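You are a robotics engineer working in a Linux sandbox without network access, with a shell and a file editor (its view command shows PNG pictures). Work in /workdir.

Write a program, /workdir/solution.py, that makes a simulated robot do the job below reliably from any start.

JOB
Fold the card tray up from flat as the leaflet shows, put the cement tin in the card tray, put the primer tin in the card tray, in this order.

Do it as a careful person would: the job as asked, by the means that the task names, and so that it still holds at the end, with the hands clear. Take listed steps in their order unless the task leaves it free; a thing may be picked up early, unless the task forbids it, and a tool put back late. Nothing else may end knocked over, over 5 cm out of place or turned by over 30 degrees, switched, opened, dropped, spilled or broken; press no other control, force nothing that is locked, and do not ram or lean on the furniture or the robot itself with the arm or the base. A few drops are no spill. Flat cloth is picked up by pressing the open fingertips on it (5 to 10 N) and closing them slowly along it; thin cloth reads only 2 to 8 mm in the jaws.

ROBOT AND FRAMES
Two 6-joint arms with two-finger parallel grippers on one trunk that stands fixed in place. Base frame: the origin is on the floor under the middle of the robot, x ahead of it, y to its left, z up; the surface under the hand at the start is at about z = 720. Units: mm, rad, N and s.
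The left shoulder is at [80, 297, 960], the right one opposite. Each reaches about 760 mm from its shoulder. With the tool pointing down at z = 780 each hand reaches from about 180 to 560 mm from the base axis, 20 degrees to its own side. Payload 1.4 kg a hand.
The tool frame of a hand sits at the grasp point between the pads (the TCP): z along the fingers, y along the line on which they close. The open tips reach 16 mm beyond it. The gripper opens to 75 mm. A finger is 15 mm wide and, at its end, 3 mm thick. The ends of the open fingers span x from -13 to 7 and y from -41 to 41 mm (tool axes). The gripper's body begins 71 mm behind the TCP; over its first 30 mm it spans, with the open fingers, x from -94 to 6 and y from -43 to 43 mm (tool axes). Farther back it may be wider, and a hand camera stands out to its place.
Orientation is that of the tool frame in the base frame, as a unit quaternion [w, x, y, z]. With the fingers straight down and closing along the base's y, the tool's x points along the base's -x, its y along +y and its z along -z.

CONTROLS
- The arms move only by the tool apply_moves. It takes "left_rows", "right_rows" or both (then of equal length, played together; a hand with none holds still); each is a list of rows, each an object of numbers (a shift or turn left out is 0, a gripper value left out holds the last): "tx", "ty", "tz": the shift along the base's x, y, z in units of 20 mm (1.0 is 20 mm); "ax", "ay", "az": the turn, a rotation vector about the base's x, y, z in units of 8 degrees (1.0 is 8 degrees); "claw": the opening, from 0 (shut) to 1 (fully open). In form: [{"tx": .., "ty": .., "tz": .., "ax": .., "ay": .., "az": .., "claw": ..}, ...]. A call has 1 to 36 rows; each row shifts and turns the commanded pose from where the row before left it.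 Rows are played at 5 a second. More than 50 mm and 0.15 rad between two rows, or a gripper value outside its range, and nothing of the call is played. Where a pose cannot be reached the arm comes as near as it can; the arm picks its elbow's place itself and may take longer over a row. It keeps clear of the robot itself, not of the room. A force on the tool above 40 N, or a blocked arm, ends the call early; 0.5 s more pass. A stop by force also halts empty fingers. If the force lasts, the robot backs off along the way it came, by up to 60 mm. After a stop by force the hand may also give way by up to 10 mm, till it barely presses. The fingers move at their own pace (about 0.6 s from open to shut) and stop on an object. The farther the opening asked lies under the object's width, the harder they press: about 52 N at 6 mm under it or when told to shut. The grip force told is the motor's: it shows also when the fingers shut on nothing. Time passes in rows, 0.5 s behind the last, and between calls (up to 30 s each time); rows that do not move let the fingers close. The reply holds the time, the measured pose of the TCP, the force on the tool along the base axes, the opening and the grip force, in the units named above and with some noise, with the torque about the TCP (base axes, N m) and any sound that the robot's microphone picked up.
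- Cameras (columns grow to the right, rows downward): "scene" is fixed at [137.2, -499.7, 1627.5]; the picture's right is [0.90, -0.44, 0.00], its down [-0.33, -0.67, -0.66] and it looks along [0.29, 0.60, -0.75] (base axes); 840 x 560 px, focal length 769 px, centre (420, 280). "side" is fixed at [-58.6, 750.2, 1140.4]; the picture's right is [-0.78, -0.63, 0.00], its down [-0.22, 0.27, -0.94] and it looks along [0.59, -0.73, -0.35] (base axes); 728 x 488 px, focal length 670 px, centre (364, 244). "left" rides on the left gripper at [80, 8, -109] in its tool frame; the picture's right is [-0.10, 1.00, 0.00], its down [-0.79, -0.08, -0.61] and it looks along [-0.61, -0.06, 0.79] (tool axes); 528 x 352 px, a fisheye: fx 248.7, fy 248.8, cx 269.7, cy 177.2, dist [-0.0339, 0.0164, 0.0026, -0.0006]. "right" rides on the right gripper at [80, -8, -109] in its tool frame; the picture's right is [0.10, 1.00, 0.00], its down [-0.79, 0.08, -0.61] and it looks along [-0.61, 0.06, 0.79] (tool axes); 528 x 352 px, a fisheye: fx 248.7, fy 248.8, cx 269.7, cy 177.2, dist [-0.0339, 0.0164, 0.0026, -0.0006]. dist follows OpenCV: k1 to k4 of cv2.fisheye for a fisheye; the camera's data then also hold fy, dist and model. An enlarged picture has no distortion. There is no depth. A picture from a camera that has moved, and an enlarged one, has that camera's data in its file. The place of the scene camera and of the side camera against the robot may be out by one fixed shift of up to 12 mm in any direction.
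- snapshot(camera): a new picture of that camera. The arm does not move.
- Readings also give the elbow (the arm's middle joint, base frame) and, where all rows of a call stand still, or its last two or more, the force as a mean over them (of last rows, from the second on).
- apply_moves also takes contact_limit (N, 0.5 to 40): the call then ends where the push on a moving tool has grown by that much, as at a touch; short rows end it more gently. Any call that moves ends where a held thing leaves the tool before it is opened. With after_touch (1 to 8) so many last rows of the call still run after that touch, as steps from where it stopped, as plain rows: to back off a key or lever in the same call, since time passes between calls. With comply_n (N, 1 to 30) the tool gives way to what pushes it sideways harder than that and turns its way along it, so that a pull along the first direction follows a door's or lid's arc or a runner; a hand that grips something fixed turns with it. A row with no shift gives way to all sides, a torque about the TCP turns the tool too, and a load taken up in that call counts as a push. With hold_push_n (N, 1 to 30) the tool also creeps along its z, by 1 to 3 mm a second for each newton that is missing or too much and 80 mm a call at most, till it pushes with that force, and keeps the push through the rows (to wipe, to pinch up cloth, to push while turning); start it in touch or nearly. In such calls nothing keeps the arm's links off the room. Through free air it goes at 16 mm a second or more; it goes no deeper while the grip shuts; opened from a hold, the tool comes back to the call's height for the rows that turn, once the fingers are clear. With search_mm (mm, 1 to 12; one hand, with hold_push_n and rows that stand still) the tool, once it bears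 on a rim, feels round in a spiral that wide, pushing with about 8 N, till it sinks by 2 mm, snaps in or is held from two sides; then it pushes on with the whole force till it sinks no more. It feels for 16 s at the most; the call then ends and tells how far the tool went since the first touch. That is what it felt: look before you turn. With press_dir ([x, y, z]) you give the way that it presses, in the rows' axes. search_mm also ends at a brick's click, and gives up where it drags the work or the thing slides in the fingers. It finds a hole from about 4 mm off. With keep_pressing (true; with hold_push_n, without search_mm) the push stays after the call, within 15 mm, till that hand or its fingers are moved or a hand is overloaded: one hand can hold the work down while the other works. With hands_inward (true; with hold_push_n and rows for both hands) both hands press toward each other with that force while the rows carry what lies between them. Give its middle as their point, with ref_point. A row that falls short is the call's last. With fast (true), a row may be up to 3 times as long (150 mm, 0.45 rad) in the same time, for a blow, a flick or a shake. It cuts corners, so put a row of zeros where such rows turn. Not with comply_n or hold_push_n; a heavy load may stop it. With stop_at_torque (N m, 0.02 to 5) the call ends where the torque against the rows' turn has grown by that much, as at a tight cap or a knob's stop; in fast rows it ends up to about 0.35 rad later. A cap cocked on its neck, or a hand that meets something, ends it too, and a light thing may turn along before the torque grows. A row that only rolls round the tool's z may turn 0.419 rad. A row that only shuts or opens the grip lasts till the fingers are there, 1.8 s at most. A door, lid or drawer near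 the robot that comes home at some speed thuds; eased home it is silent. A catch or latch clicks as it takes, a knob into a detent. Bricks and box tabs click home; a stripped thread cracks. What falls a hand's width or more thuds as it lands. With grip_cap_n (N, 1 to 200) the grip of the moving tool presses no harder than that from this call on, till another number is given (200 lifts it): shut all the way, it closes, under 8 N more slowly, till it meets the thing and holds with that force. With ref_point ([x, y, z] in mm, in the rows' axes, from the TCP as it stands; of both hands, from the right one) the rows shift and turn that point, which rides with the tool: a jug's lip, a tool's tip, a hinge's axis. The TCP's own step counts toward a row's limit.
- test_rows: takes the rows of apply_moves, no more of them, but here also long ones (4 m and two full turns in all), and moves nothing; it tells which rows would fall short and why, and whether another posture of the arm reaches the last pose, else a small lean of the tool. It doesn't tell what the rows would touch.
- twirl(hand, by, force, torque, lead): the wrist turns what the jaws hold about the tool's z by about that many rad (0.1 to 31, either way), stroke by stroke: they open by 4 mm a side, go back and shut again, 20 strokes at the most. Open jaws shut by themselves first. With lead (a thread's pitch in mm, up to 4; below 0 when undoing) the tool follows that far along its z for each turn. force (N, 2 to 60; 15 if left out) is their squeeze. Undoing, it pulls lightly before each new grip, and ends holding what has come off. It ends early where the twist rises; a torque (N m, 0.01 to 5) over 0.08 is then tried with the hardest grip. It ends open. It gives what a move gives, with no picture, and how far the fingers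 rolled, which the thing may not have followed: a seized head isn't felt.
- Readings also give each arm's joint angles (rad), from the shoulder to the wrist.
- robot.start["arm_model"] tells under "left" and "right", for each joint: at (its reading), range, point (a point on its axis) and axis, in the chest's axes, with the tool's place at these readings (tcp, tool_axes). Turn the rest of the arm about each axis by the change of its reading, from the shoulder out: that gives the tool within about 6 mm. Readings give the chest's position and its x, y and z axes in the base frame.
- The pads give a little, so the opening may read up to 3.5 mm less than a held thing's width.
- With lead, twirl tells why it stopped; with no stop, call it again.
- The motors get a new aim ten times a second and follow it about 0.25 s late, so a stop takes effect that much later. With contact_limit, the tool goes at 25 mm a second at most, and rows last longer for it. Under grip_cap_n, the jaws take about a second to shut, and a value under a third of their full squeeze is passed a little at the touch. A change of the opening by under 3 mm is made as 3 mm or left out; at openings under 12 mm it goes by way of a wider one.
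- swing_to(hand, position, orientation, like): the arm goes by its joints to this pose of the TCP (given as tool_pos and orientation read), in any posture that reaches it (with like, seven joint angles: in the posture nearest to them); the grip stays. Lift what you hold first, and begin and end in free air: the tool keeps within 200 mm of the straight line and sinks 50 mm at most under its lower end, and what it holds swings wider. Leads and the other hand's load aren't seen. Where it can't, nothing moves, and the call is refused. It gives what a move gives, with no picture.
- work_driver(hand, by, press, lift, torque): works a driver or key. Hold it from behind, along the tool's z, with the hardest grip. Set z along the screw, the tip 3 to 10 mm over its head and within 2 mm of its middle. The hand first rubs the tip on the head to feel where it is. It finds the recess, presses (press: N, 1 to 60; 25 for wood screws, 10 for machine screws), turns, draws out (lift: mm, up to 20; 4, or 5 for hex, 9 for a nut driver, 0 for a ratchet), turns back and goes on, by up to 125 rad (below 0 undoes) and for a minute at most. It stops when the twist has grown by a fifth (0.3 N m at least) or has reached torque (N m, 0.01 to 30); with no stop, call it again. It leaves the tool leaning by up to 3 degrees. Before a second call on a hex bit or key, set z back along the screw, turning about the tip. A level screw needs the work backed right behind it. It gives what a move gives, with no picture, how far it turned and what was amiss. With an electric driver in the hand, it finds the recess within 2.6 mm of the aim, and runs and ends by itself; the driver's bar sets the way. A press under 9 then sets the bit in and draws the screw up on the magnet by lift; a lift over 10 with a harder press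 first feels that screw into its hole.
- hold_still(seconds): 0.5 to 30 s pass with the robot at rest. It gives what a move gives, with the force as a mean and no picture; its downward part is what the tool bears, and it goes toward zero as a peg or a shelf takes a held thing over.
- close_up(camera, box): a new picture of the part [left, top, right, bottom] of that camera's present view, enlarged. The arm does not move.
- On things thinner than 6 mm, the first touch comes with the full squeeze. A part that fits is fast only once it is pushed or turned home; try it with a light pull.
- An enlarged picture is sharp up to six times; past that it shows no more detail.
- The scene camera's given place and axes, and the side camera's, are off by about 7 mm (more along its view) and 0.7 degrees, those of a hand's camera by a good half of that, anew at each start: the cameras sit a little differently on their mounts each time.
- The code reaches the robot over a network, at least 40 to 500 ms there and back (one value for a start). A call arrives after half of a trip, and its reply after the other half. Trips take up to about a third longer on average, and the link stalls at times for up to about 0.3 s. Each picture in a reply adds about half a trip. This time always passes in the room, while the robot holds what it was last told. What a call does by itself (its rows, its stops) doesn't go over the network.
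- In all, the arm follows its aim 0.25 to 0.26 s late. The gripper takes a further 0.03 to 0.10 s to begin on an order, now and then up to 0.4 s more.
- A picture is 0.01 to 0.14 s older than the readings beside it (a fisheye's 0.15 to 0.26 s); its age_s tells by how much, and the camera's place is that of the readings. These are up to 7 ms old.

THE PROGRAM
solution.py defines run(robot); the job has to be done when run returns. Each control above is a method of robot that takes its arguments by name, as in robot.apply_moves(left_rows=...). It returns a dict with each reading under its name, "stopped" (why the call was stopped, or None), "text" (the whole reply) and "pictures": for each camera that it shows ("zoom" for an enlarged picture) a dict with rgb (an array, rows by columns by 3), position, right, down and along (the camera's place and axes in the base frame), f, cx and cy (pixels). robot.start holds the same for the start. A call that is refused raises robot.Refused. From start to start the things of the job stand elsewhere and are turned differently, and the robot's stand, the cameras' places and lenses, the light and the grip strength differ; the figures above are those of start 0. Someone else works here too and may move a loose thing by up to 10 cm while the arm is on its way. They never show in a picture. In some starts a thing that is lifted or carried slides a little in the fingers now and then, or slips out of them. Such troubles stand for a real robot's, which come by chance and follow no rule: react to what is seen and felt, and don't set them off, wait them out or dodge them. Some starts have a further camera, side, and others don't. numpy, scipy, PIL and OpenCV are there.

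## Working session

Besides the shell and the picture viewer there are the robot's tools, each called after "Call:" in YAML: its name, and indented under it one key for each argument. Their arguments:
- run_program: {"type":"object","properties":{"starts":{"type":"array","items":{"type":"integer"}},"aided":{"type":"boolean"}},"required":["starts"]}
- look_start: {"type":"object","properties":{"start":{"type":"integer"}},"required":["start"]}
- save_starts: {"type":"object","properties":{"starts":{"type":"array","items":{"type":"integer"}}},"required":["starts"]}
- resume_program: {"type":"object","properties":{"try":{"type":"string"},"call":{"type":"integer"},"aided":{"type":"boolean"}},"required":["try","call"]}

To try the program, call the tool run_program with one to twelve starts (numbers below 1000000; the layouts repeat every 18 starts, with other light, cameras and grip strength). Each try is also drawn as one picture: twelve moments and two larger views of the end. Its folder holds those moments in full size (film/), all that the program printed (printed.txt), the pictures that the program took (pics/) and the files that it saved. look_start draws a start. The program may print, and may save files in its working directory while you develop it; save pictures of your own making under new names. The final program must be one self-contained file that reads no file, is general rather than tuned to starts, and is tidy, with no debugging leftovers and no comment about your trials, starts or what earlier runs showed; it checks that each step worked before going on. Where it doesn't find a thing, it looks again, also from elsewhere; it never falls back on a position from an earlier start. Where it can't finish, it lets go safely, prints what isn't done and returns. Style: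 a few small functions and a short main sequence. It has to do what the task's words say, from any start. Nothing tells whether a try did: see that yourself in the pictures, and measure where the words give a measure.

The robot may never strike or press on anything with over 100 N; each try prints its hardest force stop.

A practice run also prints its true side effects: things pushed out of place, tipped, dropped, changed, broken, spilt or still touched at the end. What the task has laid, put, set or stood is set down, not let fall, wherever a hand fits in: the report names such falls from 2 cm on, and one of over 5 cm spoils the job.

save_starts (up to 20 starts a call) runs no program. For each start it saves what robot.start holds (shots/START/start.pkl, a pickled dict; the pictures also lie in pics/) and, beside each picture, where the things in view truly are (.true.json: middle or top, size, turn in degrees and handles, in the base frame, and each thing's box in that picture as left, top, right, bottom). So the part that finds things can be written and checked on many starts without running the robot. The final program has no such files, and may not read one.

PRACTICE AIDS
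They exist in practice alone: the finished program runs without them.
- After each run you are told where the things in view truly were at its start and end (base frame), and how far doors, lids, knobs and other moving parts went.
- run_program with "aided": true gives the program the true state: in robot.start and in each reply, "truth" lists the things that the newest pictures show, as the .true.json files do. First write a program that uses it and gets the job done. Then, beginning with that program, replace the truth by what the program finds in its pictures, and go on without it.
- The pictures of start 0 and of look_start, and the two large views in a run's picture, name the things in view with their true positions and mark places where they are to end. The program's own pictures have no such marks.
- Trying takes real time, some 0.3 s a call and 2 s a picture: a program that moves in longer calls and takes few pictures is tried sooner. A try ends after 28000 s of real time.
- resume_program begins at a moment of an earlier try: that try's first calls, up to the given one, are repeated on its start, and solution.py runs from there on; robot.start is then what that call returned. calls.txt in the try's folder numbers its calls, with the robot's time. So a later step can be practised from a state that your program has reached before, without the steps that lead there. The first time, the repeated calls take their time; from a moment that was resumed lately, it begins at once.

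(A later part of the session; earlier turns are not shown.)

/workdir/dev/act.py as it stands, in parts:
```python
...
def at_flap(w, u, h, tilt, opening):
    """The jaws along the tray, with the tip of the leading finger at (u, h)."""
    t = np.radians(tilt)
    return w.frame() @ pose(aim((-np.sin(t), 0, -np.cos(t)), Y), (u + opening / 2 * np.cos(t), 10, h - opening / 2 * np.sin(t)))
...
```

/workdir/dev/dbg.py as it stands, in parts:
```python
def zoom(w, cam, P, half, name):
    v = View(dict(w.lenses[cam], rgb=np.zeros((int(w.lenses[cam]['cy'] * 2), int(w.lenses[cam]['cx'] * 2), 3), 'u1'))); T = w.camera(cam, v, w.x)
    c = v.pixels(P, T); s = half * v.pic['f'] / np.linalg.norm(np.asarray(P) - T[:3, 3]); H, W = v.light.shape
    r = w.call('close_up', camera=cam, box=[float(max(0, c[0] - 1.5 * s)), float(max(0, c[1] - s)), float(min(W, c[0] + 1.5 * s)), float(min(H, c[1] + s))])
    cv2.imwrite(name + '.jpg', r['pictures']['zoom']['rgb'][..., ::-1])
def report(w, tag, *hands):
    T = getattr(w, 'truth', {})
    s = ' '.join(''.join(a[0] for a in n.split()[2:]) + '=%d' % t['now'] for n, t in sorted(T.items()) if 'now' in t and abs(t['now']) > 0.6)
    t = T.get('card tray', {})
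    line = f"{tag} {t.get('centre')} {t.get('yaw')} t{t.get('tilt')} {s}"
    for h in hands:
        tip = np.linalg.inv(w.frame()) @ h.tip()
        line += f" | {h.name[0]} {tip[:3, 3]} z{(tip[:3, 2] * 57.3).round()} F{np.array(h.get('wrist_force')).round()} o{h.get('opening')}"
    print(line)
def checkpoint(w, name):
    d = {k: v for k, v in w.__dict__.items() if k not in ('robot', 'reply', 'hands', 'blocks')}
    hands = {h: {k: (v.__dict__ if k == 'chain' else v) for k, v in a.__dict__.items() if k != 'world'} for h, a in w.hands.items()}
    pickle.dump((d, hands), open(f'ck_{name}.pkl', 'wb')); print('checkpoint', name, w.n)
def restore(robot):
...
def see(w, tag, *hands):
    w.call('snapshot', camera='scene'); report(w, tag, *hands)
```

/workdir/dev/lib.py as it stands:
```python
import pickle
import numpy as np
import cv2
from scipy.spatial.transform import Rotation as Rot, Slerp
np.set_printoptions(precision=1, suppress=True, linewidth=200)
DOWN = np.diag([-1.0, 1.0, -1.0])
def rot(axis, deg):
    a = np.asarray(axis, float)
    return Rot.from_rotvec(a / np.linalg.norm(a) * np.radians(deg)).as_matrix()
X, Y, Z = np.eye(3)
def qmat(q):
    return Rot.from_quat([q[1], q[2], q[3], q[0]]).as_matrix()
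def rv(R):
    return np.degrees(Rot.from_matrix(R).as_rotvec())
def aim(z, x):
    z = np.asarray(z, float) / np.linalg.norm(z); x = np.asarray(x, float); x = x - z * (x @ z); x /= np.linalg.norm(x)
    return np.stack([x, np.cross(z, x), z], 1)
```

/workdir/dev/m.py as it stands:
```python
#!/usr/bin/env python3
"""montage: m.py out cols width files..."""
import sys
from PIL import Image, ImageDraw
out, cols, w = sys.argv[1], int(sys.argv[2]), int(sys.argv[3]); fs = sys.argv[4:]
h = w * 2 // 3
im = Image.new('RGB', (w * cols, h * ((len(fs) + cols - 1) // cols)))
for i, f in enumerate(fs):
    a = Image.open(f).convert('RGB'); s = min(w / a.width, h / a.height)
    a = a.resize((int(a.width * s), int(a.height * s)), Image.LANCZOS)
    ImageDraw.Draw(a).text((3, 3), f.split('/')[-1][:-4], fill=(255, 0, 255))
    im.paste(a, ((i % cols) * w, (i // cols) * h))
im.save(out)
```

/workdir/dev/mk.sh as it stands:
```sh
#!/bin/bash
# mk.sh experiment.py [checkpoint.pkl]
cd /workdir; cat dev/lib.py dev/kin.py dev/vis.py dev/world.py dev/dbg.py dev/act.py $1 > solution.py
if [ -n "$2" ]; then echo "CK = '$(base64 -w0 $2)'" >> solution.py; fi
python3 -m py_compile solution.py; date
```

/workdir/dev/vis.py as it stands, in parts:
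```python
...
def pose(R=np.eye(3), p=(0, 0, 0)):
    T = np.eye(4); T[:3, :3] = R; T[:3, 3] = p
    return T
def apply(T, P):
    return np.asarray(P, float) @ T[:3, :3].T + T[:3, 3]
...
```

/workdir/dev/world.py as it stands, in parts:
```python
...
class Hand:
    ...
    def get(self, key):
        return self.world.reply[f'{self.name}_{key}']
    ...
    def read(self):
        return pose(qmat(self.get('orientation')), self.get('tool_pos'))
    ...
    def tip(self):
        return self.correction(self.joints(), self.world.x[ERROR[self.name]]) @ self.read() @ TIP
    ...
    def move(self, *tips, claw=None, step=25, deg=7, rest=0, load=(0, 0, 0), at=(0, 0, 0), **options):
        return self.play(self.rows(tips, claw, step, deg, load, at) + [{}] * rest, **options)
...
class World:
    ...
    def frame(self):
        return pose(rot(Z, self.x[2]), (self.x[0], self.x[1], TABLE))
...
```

Call:
resume_program:
  try: "026_start17"
  call: 109
  aided: true

```text
start 17: the program ran to its end; ended at 280 s after 38 calls; force stops 0; side effects: sales tray back is still touched; picture: runs/027_start17/film.png
truly, at the start (base frame, mm): card tray middle [421.0, 262.0, 721.0], turned -91.0 degrees; cement tin middle [475.0, -132.0, 764.0], turned 69.0 degrees; card tray inside top [425.0, 262.0, 723.0], turned -91.0 degrees; primer tin middle [382.0, -96.0, 764.0], turned 69.0 degrees; blue t-shirt middle [463.0, -406.0, 765.0], its own corners (two of the hem, then the upper outer ends) [[563.0, -450.0, 722.0], [530.0, -431.0, 721.0], [560.0, -366.0, 750.0], [560.0, -381.0, 724.0]], the middle of its top edge [405.0, -384.0, 798.0], 12% lying open; card tray front wall middle [345.0, 263.0, 721.0], turned to -0.0 degrees (shut 90.0, open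 0.0); card tray right front ear middle [345.0, 136.0, 721.0], turned to 0.0 degrees (shut 90.0, open 0.0); card tray right outer wall middle [419.0, 129.0, 721.0], turned to 0.0 degrees (shut 90.0, open 0.0); card tray right wall top middle [418.0, 102.0, 721.0], turned to -0.0 degrees (shut 90.0, open 0.0); card tray left front ear middle [349.0, 390.0, 721.0], turned to 0.0 degrees (shut 90.0, open 0.0); card tray right inner wall middle [418.0, 75.0, 721.0], turned to -0.0 degrees (shut 90.0, open 0.0); card tray back wall middle [497.0, 260.0, 721.0], turned to -0.0 degrees (shut 90.0, open 0.0); card tray right back ear middle [493.0, 133.0, 721.0], turned to 0.0 degrees (shut 90.0, open 0.0); card tray left outer wall middle [423.0, 394.0, 721.0], turned to 0.0 degrees (shut 90.0, open 0.0); card tray left wall top middle [424.0, 421.0, 721.0], turned to -0.0 degrees (shut 90.0, open 0.0); card tray left back ear middle [497.0, 387.0, 721.0], turned to 0.0 degrees (shut 90.0, open 0.0)
truly, at the end (base frame, mm): card tray middle [411.0, 225.0, 721.0], turned 106.0 degrees; cement tin middle [475.0, -132.0, 764.0], turned 69.0 degrees; card tray inside top [407.0, 224.0, 723.0], turned 106.0 degrees; primer tin middle [382.0, -96.0, 764.0], turned 69.0 degrees; card tray left back ear middle [412.0, 112.0, 744.0], turned to 78.8 degrees (shut 90.0, open 0.0); card tray right inner wall middle [378.0, 341.0, 780.0], turned to 60.3 degrees (shut 90.0, open 0.0); card tray back wall middle [361.0, 211.0, 746.0], turned to 90.3 degrees (shut 90.0, open 0.0); card tray right wall top middle [373.0, 359.0, 762.0], turned to 31.7 degrees (shut 90.0, open 0.0); card tray right back ear middle [354.0, 319.0, 744.0], turned to 86.5 degrees (shut 90.0, open 0.0); card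 tray left outer wall middle [447.0, 98.0, 722.0], turned to 1.0 degrees (shut 90.0, open 0.0); card tray right outer wall middle [377.0, 344.0, 740.0], turned to 51.1 degrees (shut 90.0, open 0.0); card tray right front ear middle [416.0, 341.0, 749.0], turned to 76.4 degrees (shut 90.0, open 0.0); card tray left front ear middle [476.0, 131.0, 749.0], turned to 80.1 degrees (shut 90.0, open 0.0); card tray left wall top middle [455.0, 71.0, 722.0], turned to 0.0 degrees (shut 90.0, open 0.0); card tray front wall middle [467.0, 241.0, 745.0], turned to 74.0 degrees (shut 90.0, open 0.0); card tray left inner wall middle [462.0, 46.0, 723.0], turned to 0.0 degrees (shut 90.0, open 0.0)
truly, parts that move: card tray front wall turns from 90 (shut) to 0 (open) degrees: -0 at the start, -0 to 139.2 on the way, 74 at the end; card tray right front ear turns from 90 (shut) to 0 (open) degrees: 0 at the start, -3.8 to 147 on the way, 76.4 at the end; card tray right outer wall turns from 90 (shut) to 0 (open) degrees: 0 at the start, -1 to 90.7 on the way, 51.1 at the end; card tray right wall top turns from 90 (shut) to 0 (open) degrees: -0 at the start, -0 to 61.7 on the way, 31.7 at the end; card tray left front ear turns from 90 (shut) to 0 (open) degrees: 0 at the start, -6.5 to 154.2 on the way, 80.1 at the end; card tray right inner wall turns from 90 (shut) to 0 (open) degrees: -0 at the start, -0 to 112.2 on the way, 60.3 at the end; card tray back wall turns from 90 (shut) to 0 (open) degrees: -0 at the start, -0 to 126.3 on the way, 90.3 at the end; card tray right back ear turns from 90 (shut) to 0 (open) degrees: 0 at the start, -0.2 to 154 on the way, 86.5 at the end
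 est [407.4 224.4 106.3] w+=68 w-=76 e++=83 e+-=79 e-+=80 e--=83 {'right': (126, 212)}
held [411.0, 223.0, 722.0] 106.0 t0 bw=73 fw=74 lbe=78 lfe=80 rbe=80 rfe=76 | r [-47.7  50.8  20.7] z[ 29. -13. -48.] F[1. 0. 1.] o2.1
 est [412.7 229.4 107. ] w+=88 w-=76 e++=83 e+-=78 e-+=80 e--=82 {'right': (108, 144)}
up [410.0, 225.0, 721.0] 106.0 t0 bw=88 fw=74 lbe=78 lfe=80 rbe=80 rfe=76 | r [-51.1  51.6  21.1] z[ 29.  -1. -49.] F[-1. -0.  4.] o2.1
tilted [410.0, 224.0, 737.0] 106.0 t8 bw=90 fw=74 lbe=78 lfe=80 low=8 rbe=80 rfe=76 | r [-55.1  49.3  29. ] z[ 36.  -0. -45.] F[0. 1. 4.] o2.1
under [411.0, 225.0, 721.0] 106.0 t0 bw=90 fw=74 lbe=78 lfe=80 low=1 rbe=80 rfe=76 riw=8 row=18 rwt=9 | l [180.5   9.3  23. ] z[-43.  -1. -37.] F[ 1.  1. -0.] o0.0 | r [-51.1  52.1  18.9] z[ 28.   0. -50.] F[-1. -3. 14.] o2.1
checkpoint under 129
168,45 miss [-1.3  0.7  2.9] [411.0, 225.0, 721.0] 106.0 t0 bw=90 fw=74 lbe=78 lfe=80 low=1 rbe=82 rfe=76 riw=10 row=28 rwt=12
150,64 miss [ 1.3 -0.2 -1.5] [411.0, 225.0, 721.0] 106.0 t0 bw=90 fw=74 lbe=78 lfe=80 low=1 rbe=86 rfe=76 riw=5 row=55 rwt=6
122,76 miss [ 1.6 -1.3 -2.8] [411.0, 225.0, 721.0] 106.0 t0 bw=90 fw=72 lbe=78 lfe=80 low=1 rbe=88 rfe=84 riw=5 row=77 rwt=6
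90,72 miss [-0.1  0.  -1.4] [411.0, 225.0, 721.0] 106.0 t0 bw=90 fw=72 lbe=78 lfe=80 low=1 rbe=90 rfe=92 riw=11 row=90 rwt=26
77,58 miss [ 1.7  0.6 -2.4] [411.0, 225.0, 721.0] 106.0 t0 bw=90 fw=72 lbe=78 lfe=80 low=1 rbe=90 rfe=98 riw=13 row=90 rwt=60
73,36 miss [ 3.5  0.8 -5.9] [411.0, 225.0, 721.0] 106.0 t0 bw=90 fw=72 lbe=78 lfe=80 low=1 rbe=91 rfe=99 riw=47 row=90 rwt=61
80,14 miss [  3.4   1.3 -11. ] [411.0, 225.0, 721.0] 106.0 t0 bw=90 fw=72 lbe=78 lfe=80 low=1 rbe=90 rfe=94 riw=93 row=90 rwt=49
closed [411.0, 225.0, 721.0] 106.0 t0 bw=90 fw=73 lbe=78 lfe=80 low=1 rbe=89 rfe=89 riw=112 row=89 rwt=44 | l [99.9  8.  20.6] z[ -2.  -0. -57.] F[-2. -2. 13.] o20.3 | r [-51.2  51.9  18.8] z[ 28.   0. -50.] F[-0. -1. 13.] o2.1
open [411.0, 225.0, 721.0] 106.0 t0 bw=90 fw=74 lbe=78 lfe=80 low=1 rbe=86 rfe=76 riw=60 row=51 rwt=31 | l [100.8   8.5  95.5] z[ -2.  -0. -57.] F[-1. -0. -2.] o30.4 | r [-51.2  52.   18.9] z[ 28.   0. -50.] F[-1. -2. 13.] o2.1
```

```bash
cd /workdir
cat > dev/e16.py <<'E'
def run(robot):
    w = restore(robot); L, R = w.hands['left'], w.hands['right']
    bias = np.zeros(3)
    for u, h, tilt, o, fu, fh in ((168, 45, 50, 10, -1, 1), (150, 64, 50, 25, -1.5, 0.7), (122, 76, 50, 38, -2, 0), (90, 72, 50, 38, -3.5, -1),
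                                  (77, 58, 33, 38, -3.5, -2.5), (70, 36, 15, 42, -4, -4), (76, 16, 0, 36, -3, -6)):
        goal = at_flap(w, u, h, tilt, o)
        L.move(pose(p=bias) @ goal, claw=o, step=8, deg=5, rest=1, load=w.frame()[:3, :3] @ (fu, 0, fh))
        miss = goal[:3, 3] - L.tip()[:3, 3]; bias += 0.7 * miss
    see(w, 'down', L); checkpoint(w, 'down')
    P = apply(w.frame(), (100, 0, 30))
    zoom(w, 'right', P, 60, 'z0')
    for k in range(4):
        L.move(at_flap(w, 100, 14, 0, 10), claw=0, step=5, rest=5, grip_cap_n=70, load=(0, 0, -15)); see(w, 'closed', L)
        if k == 0: zoom(w, 'right', P, 60, 'z1'); zoom(w, 'side', P, 70, 'z2'); zoom(w, 'left', P, 60, 'z3')
        L.move(at_flap(w, 98, 14, 0, 16), claw=18, step=5, rest=3, load=(0, 0, -15)); see(w, 'eased', L)
E
dev/mk.sh dev/e16.py runs/027_start17/ck_under.pkl; sed -n '1,3p;$p' runs/027_start17/calls.txt | cut -c1-150
```

```text
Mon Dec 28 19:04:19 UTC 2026
1 2.5 s apply_moves
2 2.5 s snapshot
3 5.4 s apply_moves
147 279.6 s snapshot
```

Call:
resume_program:
  try: "027_start17"
  call: 129
  aided: true

```text
start 17: the program ran to its end; ended at 289 s after 28 calls; force stops 0; side effects: sales tray back is still touched; sales tray right inner is still touched; picture: runs/028_start17/film.png
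truly, at the start (base frame, mm): card tray middle [421.0, 262.0, 721.0], turned -91.0 degrees; cement tin middle [475.0, -132.0, 764.0], turned 69.0 degrees; card tray inside top [425.0, 262.0, 723.0], turned -91.0 degrees; primer tin middle [382.0, -96.0, 764.0], turned 69.0 degrees; blue t-shirt middle [463.0, -406.0, 765.0], its own corners (two of the hem, then the upper outer ends) [[563.0, -450.0, 722.0], [530.0, -431.0, 721.0], [560.0, -366.0, 750.0], [560.0, -381.0, 724.0]], the middle of its top edge [405.0, -384.0, 798.0], 12% lying open; card tray front wall middle [345.0, 263.0, 721.0], turned to -0.0 degrees (shut 90.0, open 0.0); card tray right front ear middle [345.0, 136.0, 721.0], turned to 0.0 degrees (shut 90.0, open 0.0); card tray right outer wall middle [419.0, 129.0, 721.0], turned to 0.0 degrees (shut 90.0, open 0.0); card tray right wall top middle [418.0, 102.0, 721.0], turned to -0.0 degrees (shut 90.0, open 0.0); card tray left front ear middle [349.0, 390.0, 721.0], turned to 0.0 degrees (shut 90.0, open 0.0); card tray right inner wall middle [418.0, 75.0, 721.0], turned to -0.0 degrees (shut 90.0, open 0.0); card tray back wall middle [497.0, 260.0, 721.0], turned to -0.0 degrees (shut 90.0, open 0.0); card tray right back ear middle [493.0, 133.0, 721.0], turned to 0.0 degrees (shut 90.0, open 0.0); card tray left outer wall middle [423.0, 394.0, 721.0], turned to 0.0 degrees (shut 90.0, open 0.0); card tray left wall top middle [424.0, 421.0, 721.0], turned to -0.0 degrees (shut 90.0, open 0.0); card tray left back ear middle [497.0, 387.0, 721.0], turned to 0.0 degrees (shut 90.0, open 0.0)
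truly, at the end (base frame, mm): card tray middle [411.0, 225.0, 721.0], turned 106.0 degrees; cement tin middle [475.0, -132.0, 764.0], turned 69.0 degrees; card tray inside top [407.0, 224.0, 723.0], turned 106.0 degrees; primer tin middle [382.0, -96.0, 764.0], turned 69.0 degrees; card tray right outer wall middle [381.0, 329.0, 746.0], turned to 90.3 degrees (shut 90.0, open 0.0); card tray right inner wall middle [383.0, 321.0, 751.0], turned to 119.2 degrees (shut 90.0, open 0.0); card tray right back ear middle [354.0, 318.0, 744.0], turned to 89.7 degrees (shut 90.0, open 0.0); card tray right wall top middle [382.0, 326.0, 772.0], turned to 52.5 degrees (shut 90.0, open 0.0); card tray right front ear middle [415.0, 335.0, 748.0], turned to 89.7 degrees (shut 90.0, open 0.0); card tray left back ear middle [412.0, 112.0, 744.0], turned to 78.8 degrees (shut 90.0, open 0.0); card tray back wall middle [361.0, 211.0, 746.0], turned to 90.3 degrees (shut 90.0, open 0.0); card tray left outer wall middle [447.0, 98.0, 722.0], turned to 1.0 degrees (shut 90.0, open 0.0); card tray left front ear middle [474.0, 130.0, 748.0], turned to 80.1 degrees (shut 90.0, open 0.0); card tray left wall top middle [455.0, 71.0, 722.0], turned to 0.0 degrees (shut 90.0, open 0.0); card tray front wall middle [465.0, 240.0, 745.0], turned to 79.3 degrees (shut 90.0, open 0.0); card tray left inner wall middle [462.0, 46.0, 723.0], turned to 0.0 degrees (shut 90.0, open 0.0)
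truly, parts that move: card tray front wall turns from 90 (shut) to 0 (open) degrees: -0 at the start, -0 to 79.3 on the way, 79.3 at the end; card tray right front ear turns from 90 (shut) to 0 (open) degrees: 0 at the start, 0 to 98.6 on the way, 89.7 at the end; card tray right outer wall turns from 90 (shut) to 0 (open) degrees: 0 at the start, 0 to 90.7 on the way, 90.3 at the end; card tray right wall top turns from 90 (shut) to 0 (open) degrees: -0 at the start, -0 to 60.3 on the way, 52.5 at the end; card tray left front ear turns from 90 (shut) to 0 (open) degrees: 0 at the start, 0 to 80.2 on the way, 80.1 at the end; card tray right inner wall turns from 90 (shut) to 0 (open) degrees: -0 at the start, -0 to 123.7 on the way, 119.2 at the end; card tray back wall turns from 90 (shut) to 0 (open) degrees: -0 at the start, -0 to 90.5 on the way, 90.3 at the end; card tray right back ear turns from 90 (shut) to 0 (open) degrees: 0 at the start, 0 to 90.5 on the way, 89.7 at the end
down [411.0, 225.0, 721.0] 106.0 t0 bw=90 fw=72 lbe=78 lfe=80 low=1 rbe=89 rfe=93 riw=94 row=90 rwt=48 | l [88.9  8.7 15.7] z[ -2.  -1. -57.] F[-4.  1.  6.] o35.9
checkpoint down 137
closed [411.0, 225.0, 721.0] 106.0 t0 bw=90 fw=73 lbe=78 lfe=80 low=1 rbe=89 rfe=89 riw=123 row=90 rwt=55 | l [104.6   8.   12.5] z[  1.  -1. -57.] F[ 1.  0. 11.] o8.3
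eased [411.0, 225.0, 721.0] 106.0 t0 bw=90 fw=74 lbe=78 lfe=80 low=1 rbe=89 rfe=89 riw=116 row=89 rwt=47 | l [99.9  8.1 11.1] z[ -1.  -1. -57.] F[ 0. -0.  8.] o19.5
closed [411.0, 225.0, 721.0] 106.0 t0 bw=90 fw=75 lbe=78 lfe=80 low=1 rbe=89 rfe=89 riw=123 row=90 rwt=55 | l [104.7   8.2   9.2] z[  0.  -1. -57.] F[ 1.  1. 10.] o8.3
eased [411.0, 225.0, 721.0] 106.0 t0 bw=90 fw=76 lbe=78 lfe=80 low=1 rbe=89 rfe=89 riw=121 row=90 rwt=45 | l [101.    8.7   5.9] z[ -1.  -1. -57.] F[ 1. -1.  4.] o17.4
closed [411.0, 225.0, 721.0] 106.0 t0 bw=90 fw=77 lbe=78 lfe=80 low=1 rbe=89 rfe=89 riw=122 row=90 rwt=56 | l [104.4   8.4   5.1] z[  0.  -1. -57.] F[ 0. -1.  5.] o8.3
eased [411.0, 225.0, 721.0] 106.0 t0 bw=90 fw=78 lbe=78 lfe=80 low=1 rbe=89 rfe=89 riw=118 row=90 rwt=49 | l [101.7   8.7   6.5] z[ -1.  -1. -57.] F[ 1. -2.  6.] o18.5
closed [411.0, 225.0, 722.0] 106.0 t0 bw=90 fw=79 lbe=78 lfe=80 low=1 rbe=89 rfe=89 riw=122 row=90 rwt=56 | l [105.1   8.5   5.2] z[  0.  -1. -57.] F[ 2. -0.  6.] o8.3
eased [411.0, 225.0, 721.0] 106.0 t0 bw=90 fw=79 lbe=78 lfe=80 low=1 rbe=89 rfe=89 riw=119 row=90 rwt=52 | l [103.9   8.4   3.7] z[ -0.  -1. -57.] F[ 0. -0.  3.] o18.5
```

```bash
cd /workdir/runs/028_start17; python3 ../../dev/m.py ../../dev/t.png 2 750 z0.jpg z1.jpg z2.jpg z3.jpg
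```

```text
(no output)
```

View /workdir/dev/t.png

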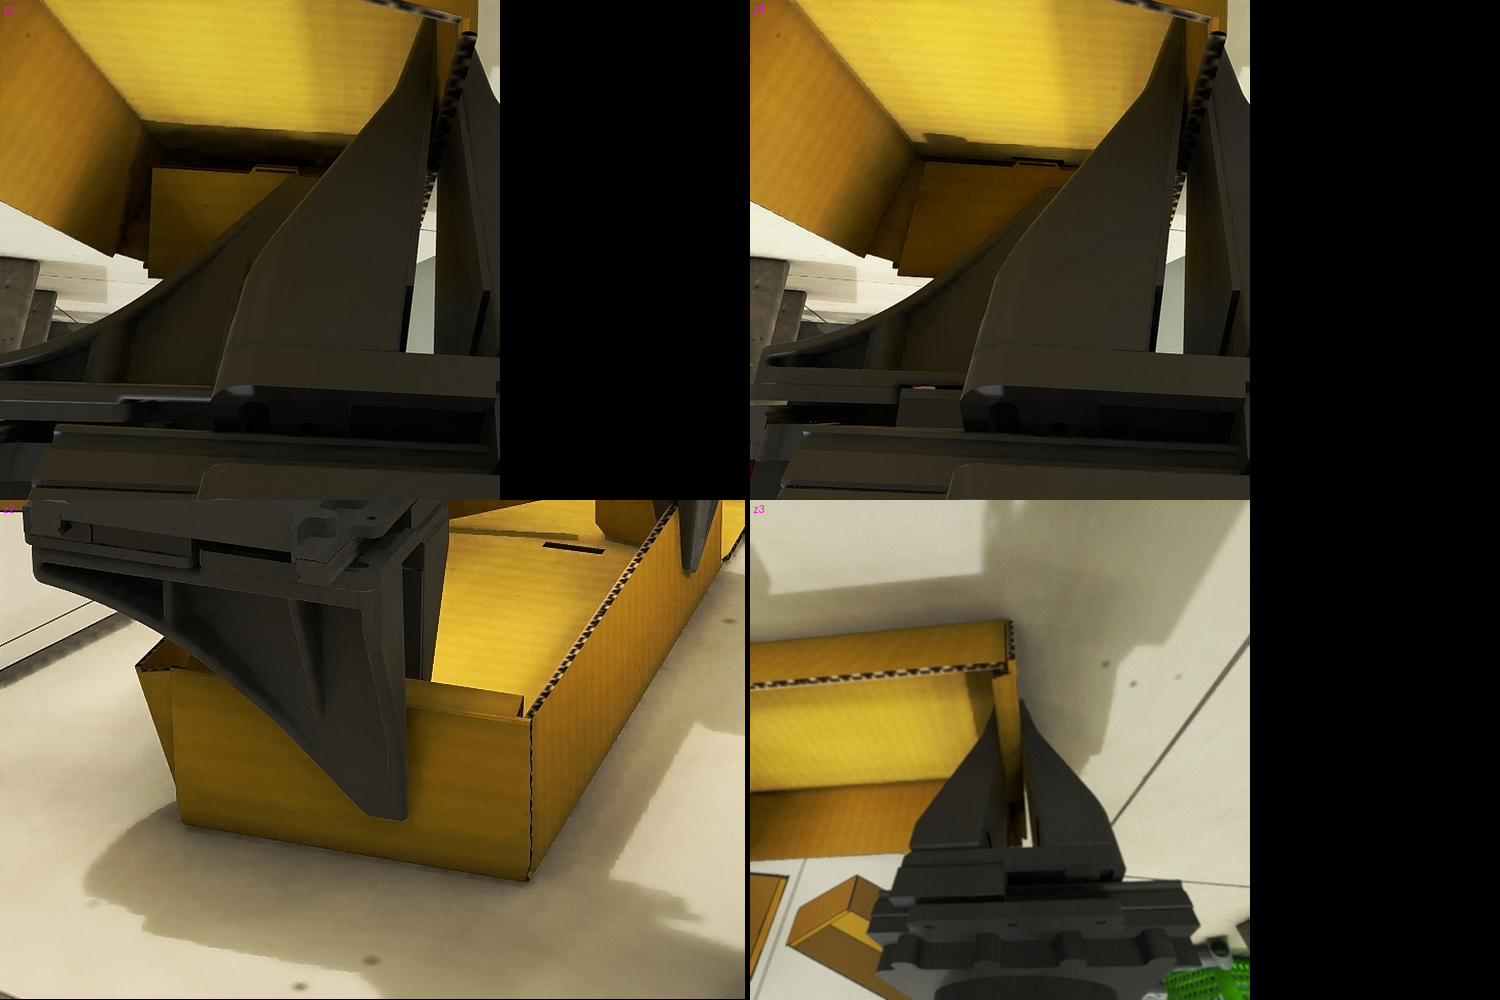

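```bash
cd /workdir
cat > dev/e17.py <<'E'
def run(robot):
    w = restore(robot); L, R = w.hands['left'], w.hands['right']
    for k in range(10):
        L.move(at_flap(w, 100, 14, 0, 10), claw=0, step=5, rest=4, grip_cap_n=25, load=(0, 0, -6)); see(w, 'closed %.1f' % L.get('opening'))
        L.move(at_flap(w, 88, 14, 0, 22), claw=22, step=5, rest=2, load=(0, 0, -6))
        if k % 3 == 0: see(w, 'eased', L)
E
python3 - <<'E'
d=open('/workdir/dev/dbg.py').read()
d=d.replace("""line = f"{tag} {t.get('centre')} {t.get('yaw')} t{t.get('tilt')} {s}\"""","""line = f"{tag} {np.array(t.get('centre', [0])).astype(int)} {t.get('yaw')} t{t.get('tilt')} {s}\"""").replace("abs(t['now']) > 0.6","abs(t['now']) > 3")
open('/workdir/dev/dbg.py','w').write(d)
E
dev/mk.sh dev/e17.py runs/028_start17/ck_down.pkl
```

```text
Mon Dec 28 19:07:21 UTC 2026
```

Call:
resume_program:
  try: "028_start17"
  call: 137
  aided: true

```text
start 17: the program ran to its end; ended at 308 s after 34 calls; force stops 0; side effects: sales tray back is still touched; sales tray right inner is still touched; picture: runs/029_start17/film.png
truly, at the start (base frame, mm): card tray middle [421.0, 262.0, 721.0], turned -91.0 degrees; cement tin middle [475.0, -132.0, 764.0], turned 69.0 degrees; card tray inside top [425.0, 262.0, 723.0], turned -91.0 degrees; primer tin middle [382.0, -96.0, 764.0], turned 69.0 degrees; blue t-shirt middle [463.0, -406.0, 765.0], its own corners (two of the hem, then the upper outer ends) [[563.0, -450.0, 722.0], [530.0, -431.0, 721.0], [560.0, -366.0, 750.0], [560.0, -381.0, 724.0]], the middle of its top edge [405.0, -384.0, 798.0], 12% lying open; card tray front wall middle [345.0, 263.0, 721.0], turned to -0.0 degrees (shut 90.0, open 0.0); card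 tray right front ear middle [345.0, 136.0, 721.0], turned to 0.0 degrees (shut 90.0, open 0.0); card tray right outer wall middle [419.0, 129.0, 721.0], turned to 0.0 degrees (shut 90.0, open 0.0); card tray right wall top middle [418.0, 102.0, 721.0], turned to -0.0 degrees (shut 90.0, open 0.0); card tray left front ear middle [349.0, 390.0, 721.0], turned to 0.0 degrees (shut 90.0, open 0.0); card tray right inner wall middle [418.0, 75.0, 721.0], turned to -0.0 degrees (shut 90.0, open 0.0); card tray back wall middle [497.0, 260.0, 721.0], turned to -0.0 degrees (shut 90.0, open 0.0); card tray right back ear middle [493.0, 133.0, 721.0], turned to 0.0 degrees (shut 90.0, open 0.0); card tray left outer wall middle [423.0, 394.0, 721.0], turned to 0.0 degrees (shut 90.0, open 0.0); card tray left wall top middle [424.0, 421.0, 721.0], turned to -0.0 degrees (shut 90.0, open 0.0); card tray left back ear middle [497.0, 387.0, 721.0], turned to 0.0 degrees (shut 90.0, open 0.0)
truly, at the end (base frame, mm): card tray middle [411.0, 225.0, 721.0], turned 106.0 degrees; cement tin middle [475.0, -132.0, 764.0], turned 69.0 degrees; card tray inside top [407.0, 224.0, 723.0], turned 106.0 degrees; primer tin middle [382.0, -96.0, 764.0], turned 69.0 degrees; card tray right back ear middle [354.0, 318.0, 744.0], turned to 89.4 degrees (shut 90.0, open 0.0); card tray right inner wall middle [384.0, 319.0, 751.0], turned to 113.4 degrees (shut 90.0, open 0.0); card tray right outer wall middle [381.0, 329.0, 746.0], turned to 89.6 degrees (shut 90.0, open 0.0); card tray right wall top middle [382.0, 327.0, 772.0], turned to 51.6 degrees (shut 90.0, open 0.0); card tray right front ear middle [414.0, 335.0, 748.0], turned to 89.4 degrees (shut 90.0, open 0.0); card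 tray left back ear middle [412.0, 112.0, 744.0], turned to 78.8 degrees (shut 90.0, open 0.0); card tray back wall middle [362.0, 211.0, 746.0], turned to 90.3 degrees (shut 90.0, open 0.0); card tray left outer wall middle [447.0, 98.0, 722.0], turned to 1.0 degrees (shut 90.0, open 0.0); card tray left front ear middle [474.0, 130.0, 748.0], turned to 80.1 degrees (shut 90.0, open 0.0); card tray left wall top middle [455.0, 71.0, 722.0], turned to 0.0 degrees (shut 90.0, open 0.0); card tray front wall middle [465.0, 240.0, 745.0], turned to 79.8 degrees (shut 90.0, open 0.0); card tray left inner wall middle [462.0, 46.0, 723.0], turned to 0.0 degrees (shut 90.0, open 0.0)
truly, parts that move: card tray front wall turns from 90 (shut) to 0 (open) degrees: -0 at the start, -0 to 79.9 on the way, 79.8 at the end; card tray right front ear turns from 90 (shut) to 0 (open) degrees: 0 at the start, 0 to 98.6 on the way, 89.4 at the end; card tray right outer wall turns from 90 (shut) to 0 (open) degrees: 0 at the start, 0 to 90.7 on the way, 89.6 at the end; card tray right wall top turns from 90 (shut) to 0 (open) degrees: -0 at the start, -0 to 60.3 on the way, 51.6 at the end; card tray left front ear turns from 90 (shut) to 0 (open) degrees: 0 at the start, 0 to 80.1 on the way, 80.1 at the end; card tray right inner wall turns from 90 (shut) to 0 (open) degrees: -0 at the start, -0 to 124.2 on the way, 113.4 at the end; card tray back wall turns from 90 (shut) to 0 (open) degrees: -0 at the start, -0 to 90.4 on the way, 90.3 at the end; card tray right back ear turns from 90 (shut) to 0 (open) degrees: 0 at the start, 0 to 90.5 on the way, 89.4 at the end
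closed 21.3 [411 225 721] 106.0 t0 bw=90 fw=73 lbe=78 lfe=80 rbe=89 rfe=89 riw=115 row=89 rwt=44
eased [411 225 721] 106.0 t0 bw=90 fw=74 lbe=78 lfe=80 rbe=89 rfe=89 riw=115 row=89 rwt=42 | l [96.3  9.2 13.5] z[ -0.  -1. -57.] F[-4.  0.  3.] o23.4
closed 16.1 [411 225 721] 106.0 t0 bw=90 fw=75 lbe=78 lfe=80 rbe=89 rfe=89 riw=119 row=90 rwt=47
closed 12.0 [411 225 721] 106.0 t0 bw=90 fw=76 lbe=78 lfe=80 rbe=90 rfe=89 riw=123 row=90 rwt=50
closed 9.4 [411 225 722] 106.0 t0 bw=90 fw=77 lbe=78 lfe=80 rbe=90 rfe=90 riw=124 row=90 rwt=53
eased [411 225 721] 106.0 t0 bw=90 fw=78 lbe=78 lfe=80 rbe=89 rfe=89 riw=116 row=89 rwt=44 | l [97.5  9.8 11.5] z[ -0.  -1. -57.] F[ 1. -0.  2.] o22.1
closed 8.6 [411 225 722] 106.0 t0 bw=90 fw=78 lbe=78 lfe=80 rbe=89 rfe=90 riw=123 row=90 rwt=55
closed 8.6 [411 225 722] 106.0 t0 bw=90 fw=79 lbe=78 lfe=80 rbe=89 rfe=89 riw=122 row=90 rwt=56
closed 8.6 [411 225 722] 106.0 t0 bw=90 fw=79 lbe=78 lfe=80 rbe=89 rfe=89 riw=122 row=90 rwt=57
eased [411 225 721] 106.0 t0 bw=90 fw=79 lbe=78 lfe=80 rbe=89 rfe=89 riw=114 row=89 rwt=50 | l [99.9 11.1  8.3] z[  0.  -1. -57.] F[-1. -0.  0.] o21.6
closed 8.3 [411 225 722] 106.0 t0 bw=90 fw=79 lbe=78 lfe=80 rbe=89 rfe=89 riw=122 row=90 rwt=57
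closed 8.6 [411 225 722] 106.0 t0 bw=90 fw=79 lbe=78 lfe=80 rbe=89 rfe=89 riw=121 row=90 rwt=57
closed 8.6 [411 225 722] 106.0 t0 bw=90 fw=79 lbe=78 lfe=80 rbe=89 rfe=89 riw=121 row=90 rwt=57
eased [411 225 721] 106.0 t0 bw=90 fw=79 lbe=78 lfe=80 rbe=89 rfe=89 riw=113 row=89 rwt=51 | l [99.1 12.3  8.3] z[  0.  -0. -57.] F[ 0. -0.  0.] o21.6
```

```bash
cd /workdir; ls dev runs | head -100; wc -l dev/*.py
```

```text
dev:
act.py
dbg.py
e1.py
e10.py
e11.py
e12.py
e13.py
e14.py
e15.py
e16.py
e17.py
e2.py
e3.py
e4.py
e5.py
e6.py
e7.py
e8.py
e9.py
j14.pkl
kin.py
lib.py
lib0.py
m.py
mk.sh
ov0.png
ov1.png
ov2.png
overview.py
p_scene.png
p_side.png
rect.py
t.png
t_edge.py
t_fing.py
t_flat.py
t_joint.py
t_joint2.py
t_joint3.py
t_path.py
t_path2.py
t_plat.py
t_reach.py
t_reach2.py
t_top.py
vis.py
world.py

runs:
002_start8
003_start6
004_start6
005_start6
006_start6
007_start14
008_start17
009_start17
010_start6
011_start17
012_start17
013_start17
014_start17
015_start0
016_start17
017_start17
018_start17
019_start0
020_start17
021_start17
022_start17
023_start17
024_start17
025_start17
026_start17
027_start17
028_start17
029_start17
  132 dev/act.py
   31 dev/dbg.py
   20 dev/e1.py
   20 dev/e10.py
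   16 dev/e11.py
   26 dev/e12.py
   29 dev/e13.py
   28 dev/e14.py
   19 dev/e15.py
   15 dev/e16.py
    6 dev/e17.py
   17 dev/e2.py
   31 dev/e3.py
   15 dev/e4.py
   23 dev/e5.py
   17 dev/e6.py
   23 dev/e7.py
   23 dev/e8.py
   30 dev/e9.py
   33 dev/kin.py
   17 dev/lib.py
   70 dev/lib0.py
   13 dev/m.py
   18 dev/overview.py
   28 dev/rect.py
    9 dev/t_edge.py
   31 dev/t_fing.py
   18 dev/t_flat.py
   18 dev/t_joint.py
    8 dev/t_joint2.py
   23 dev/t_joint3.py
   17 dev/t_path.py
   11 dev/t_path2.py
   10 dev/t_plat.py
   17 dev/t_reach.py
   19 dev/t_reach2.py
   13 dev/t_top.py
  220 dev/vis.py
  188 dev/world.py
 1302 total
```

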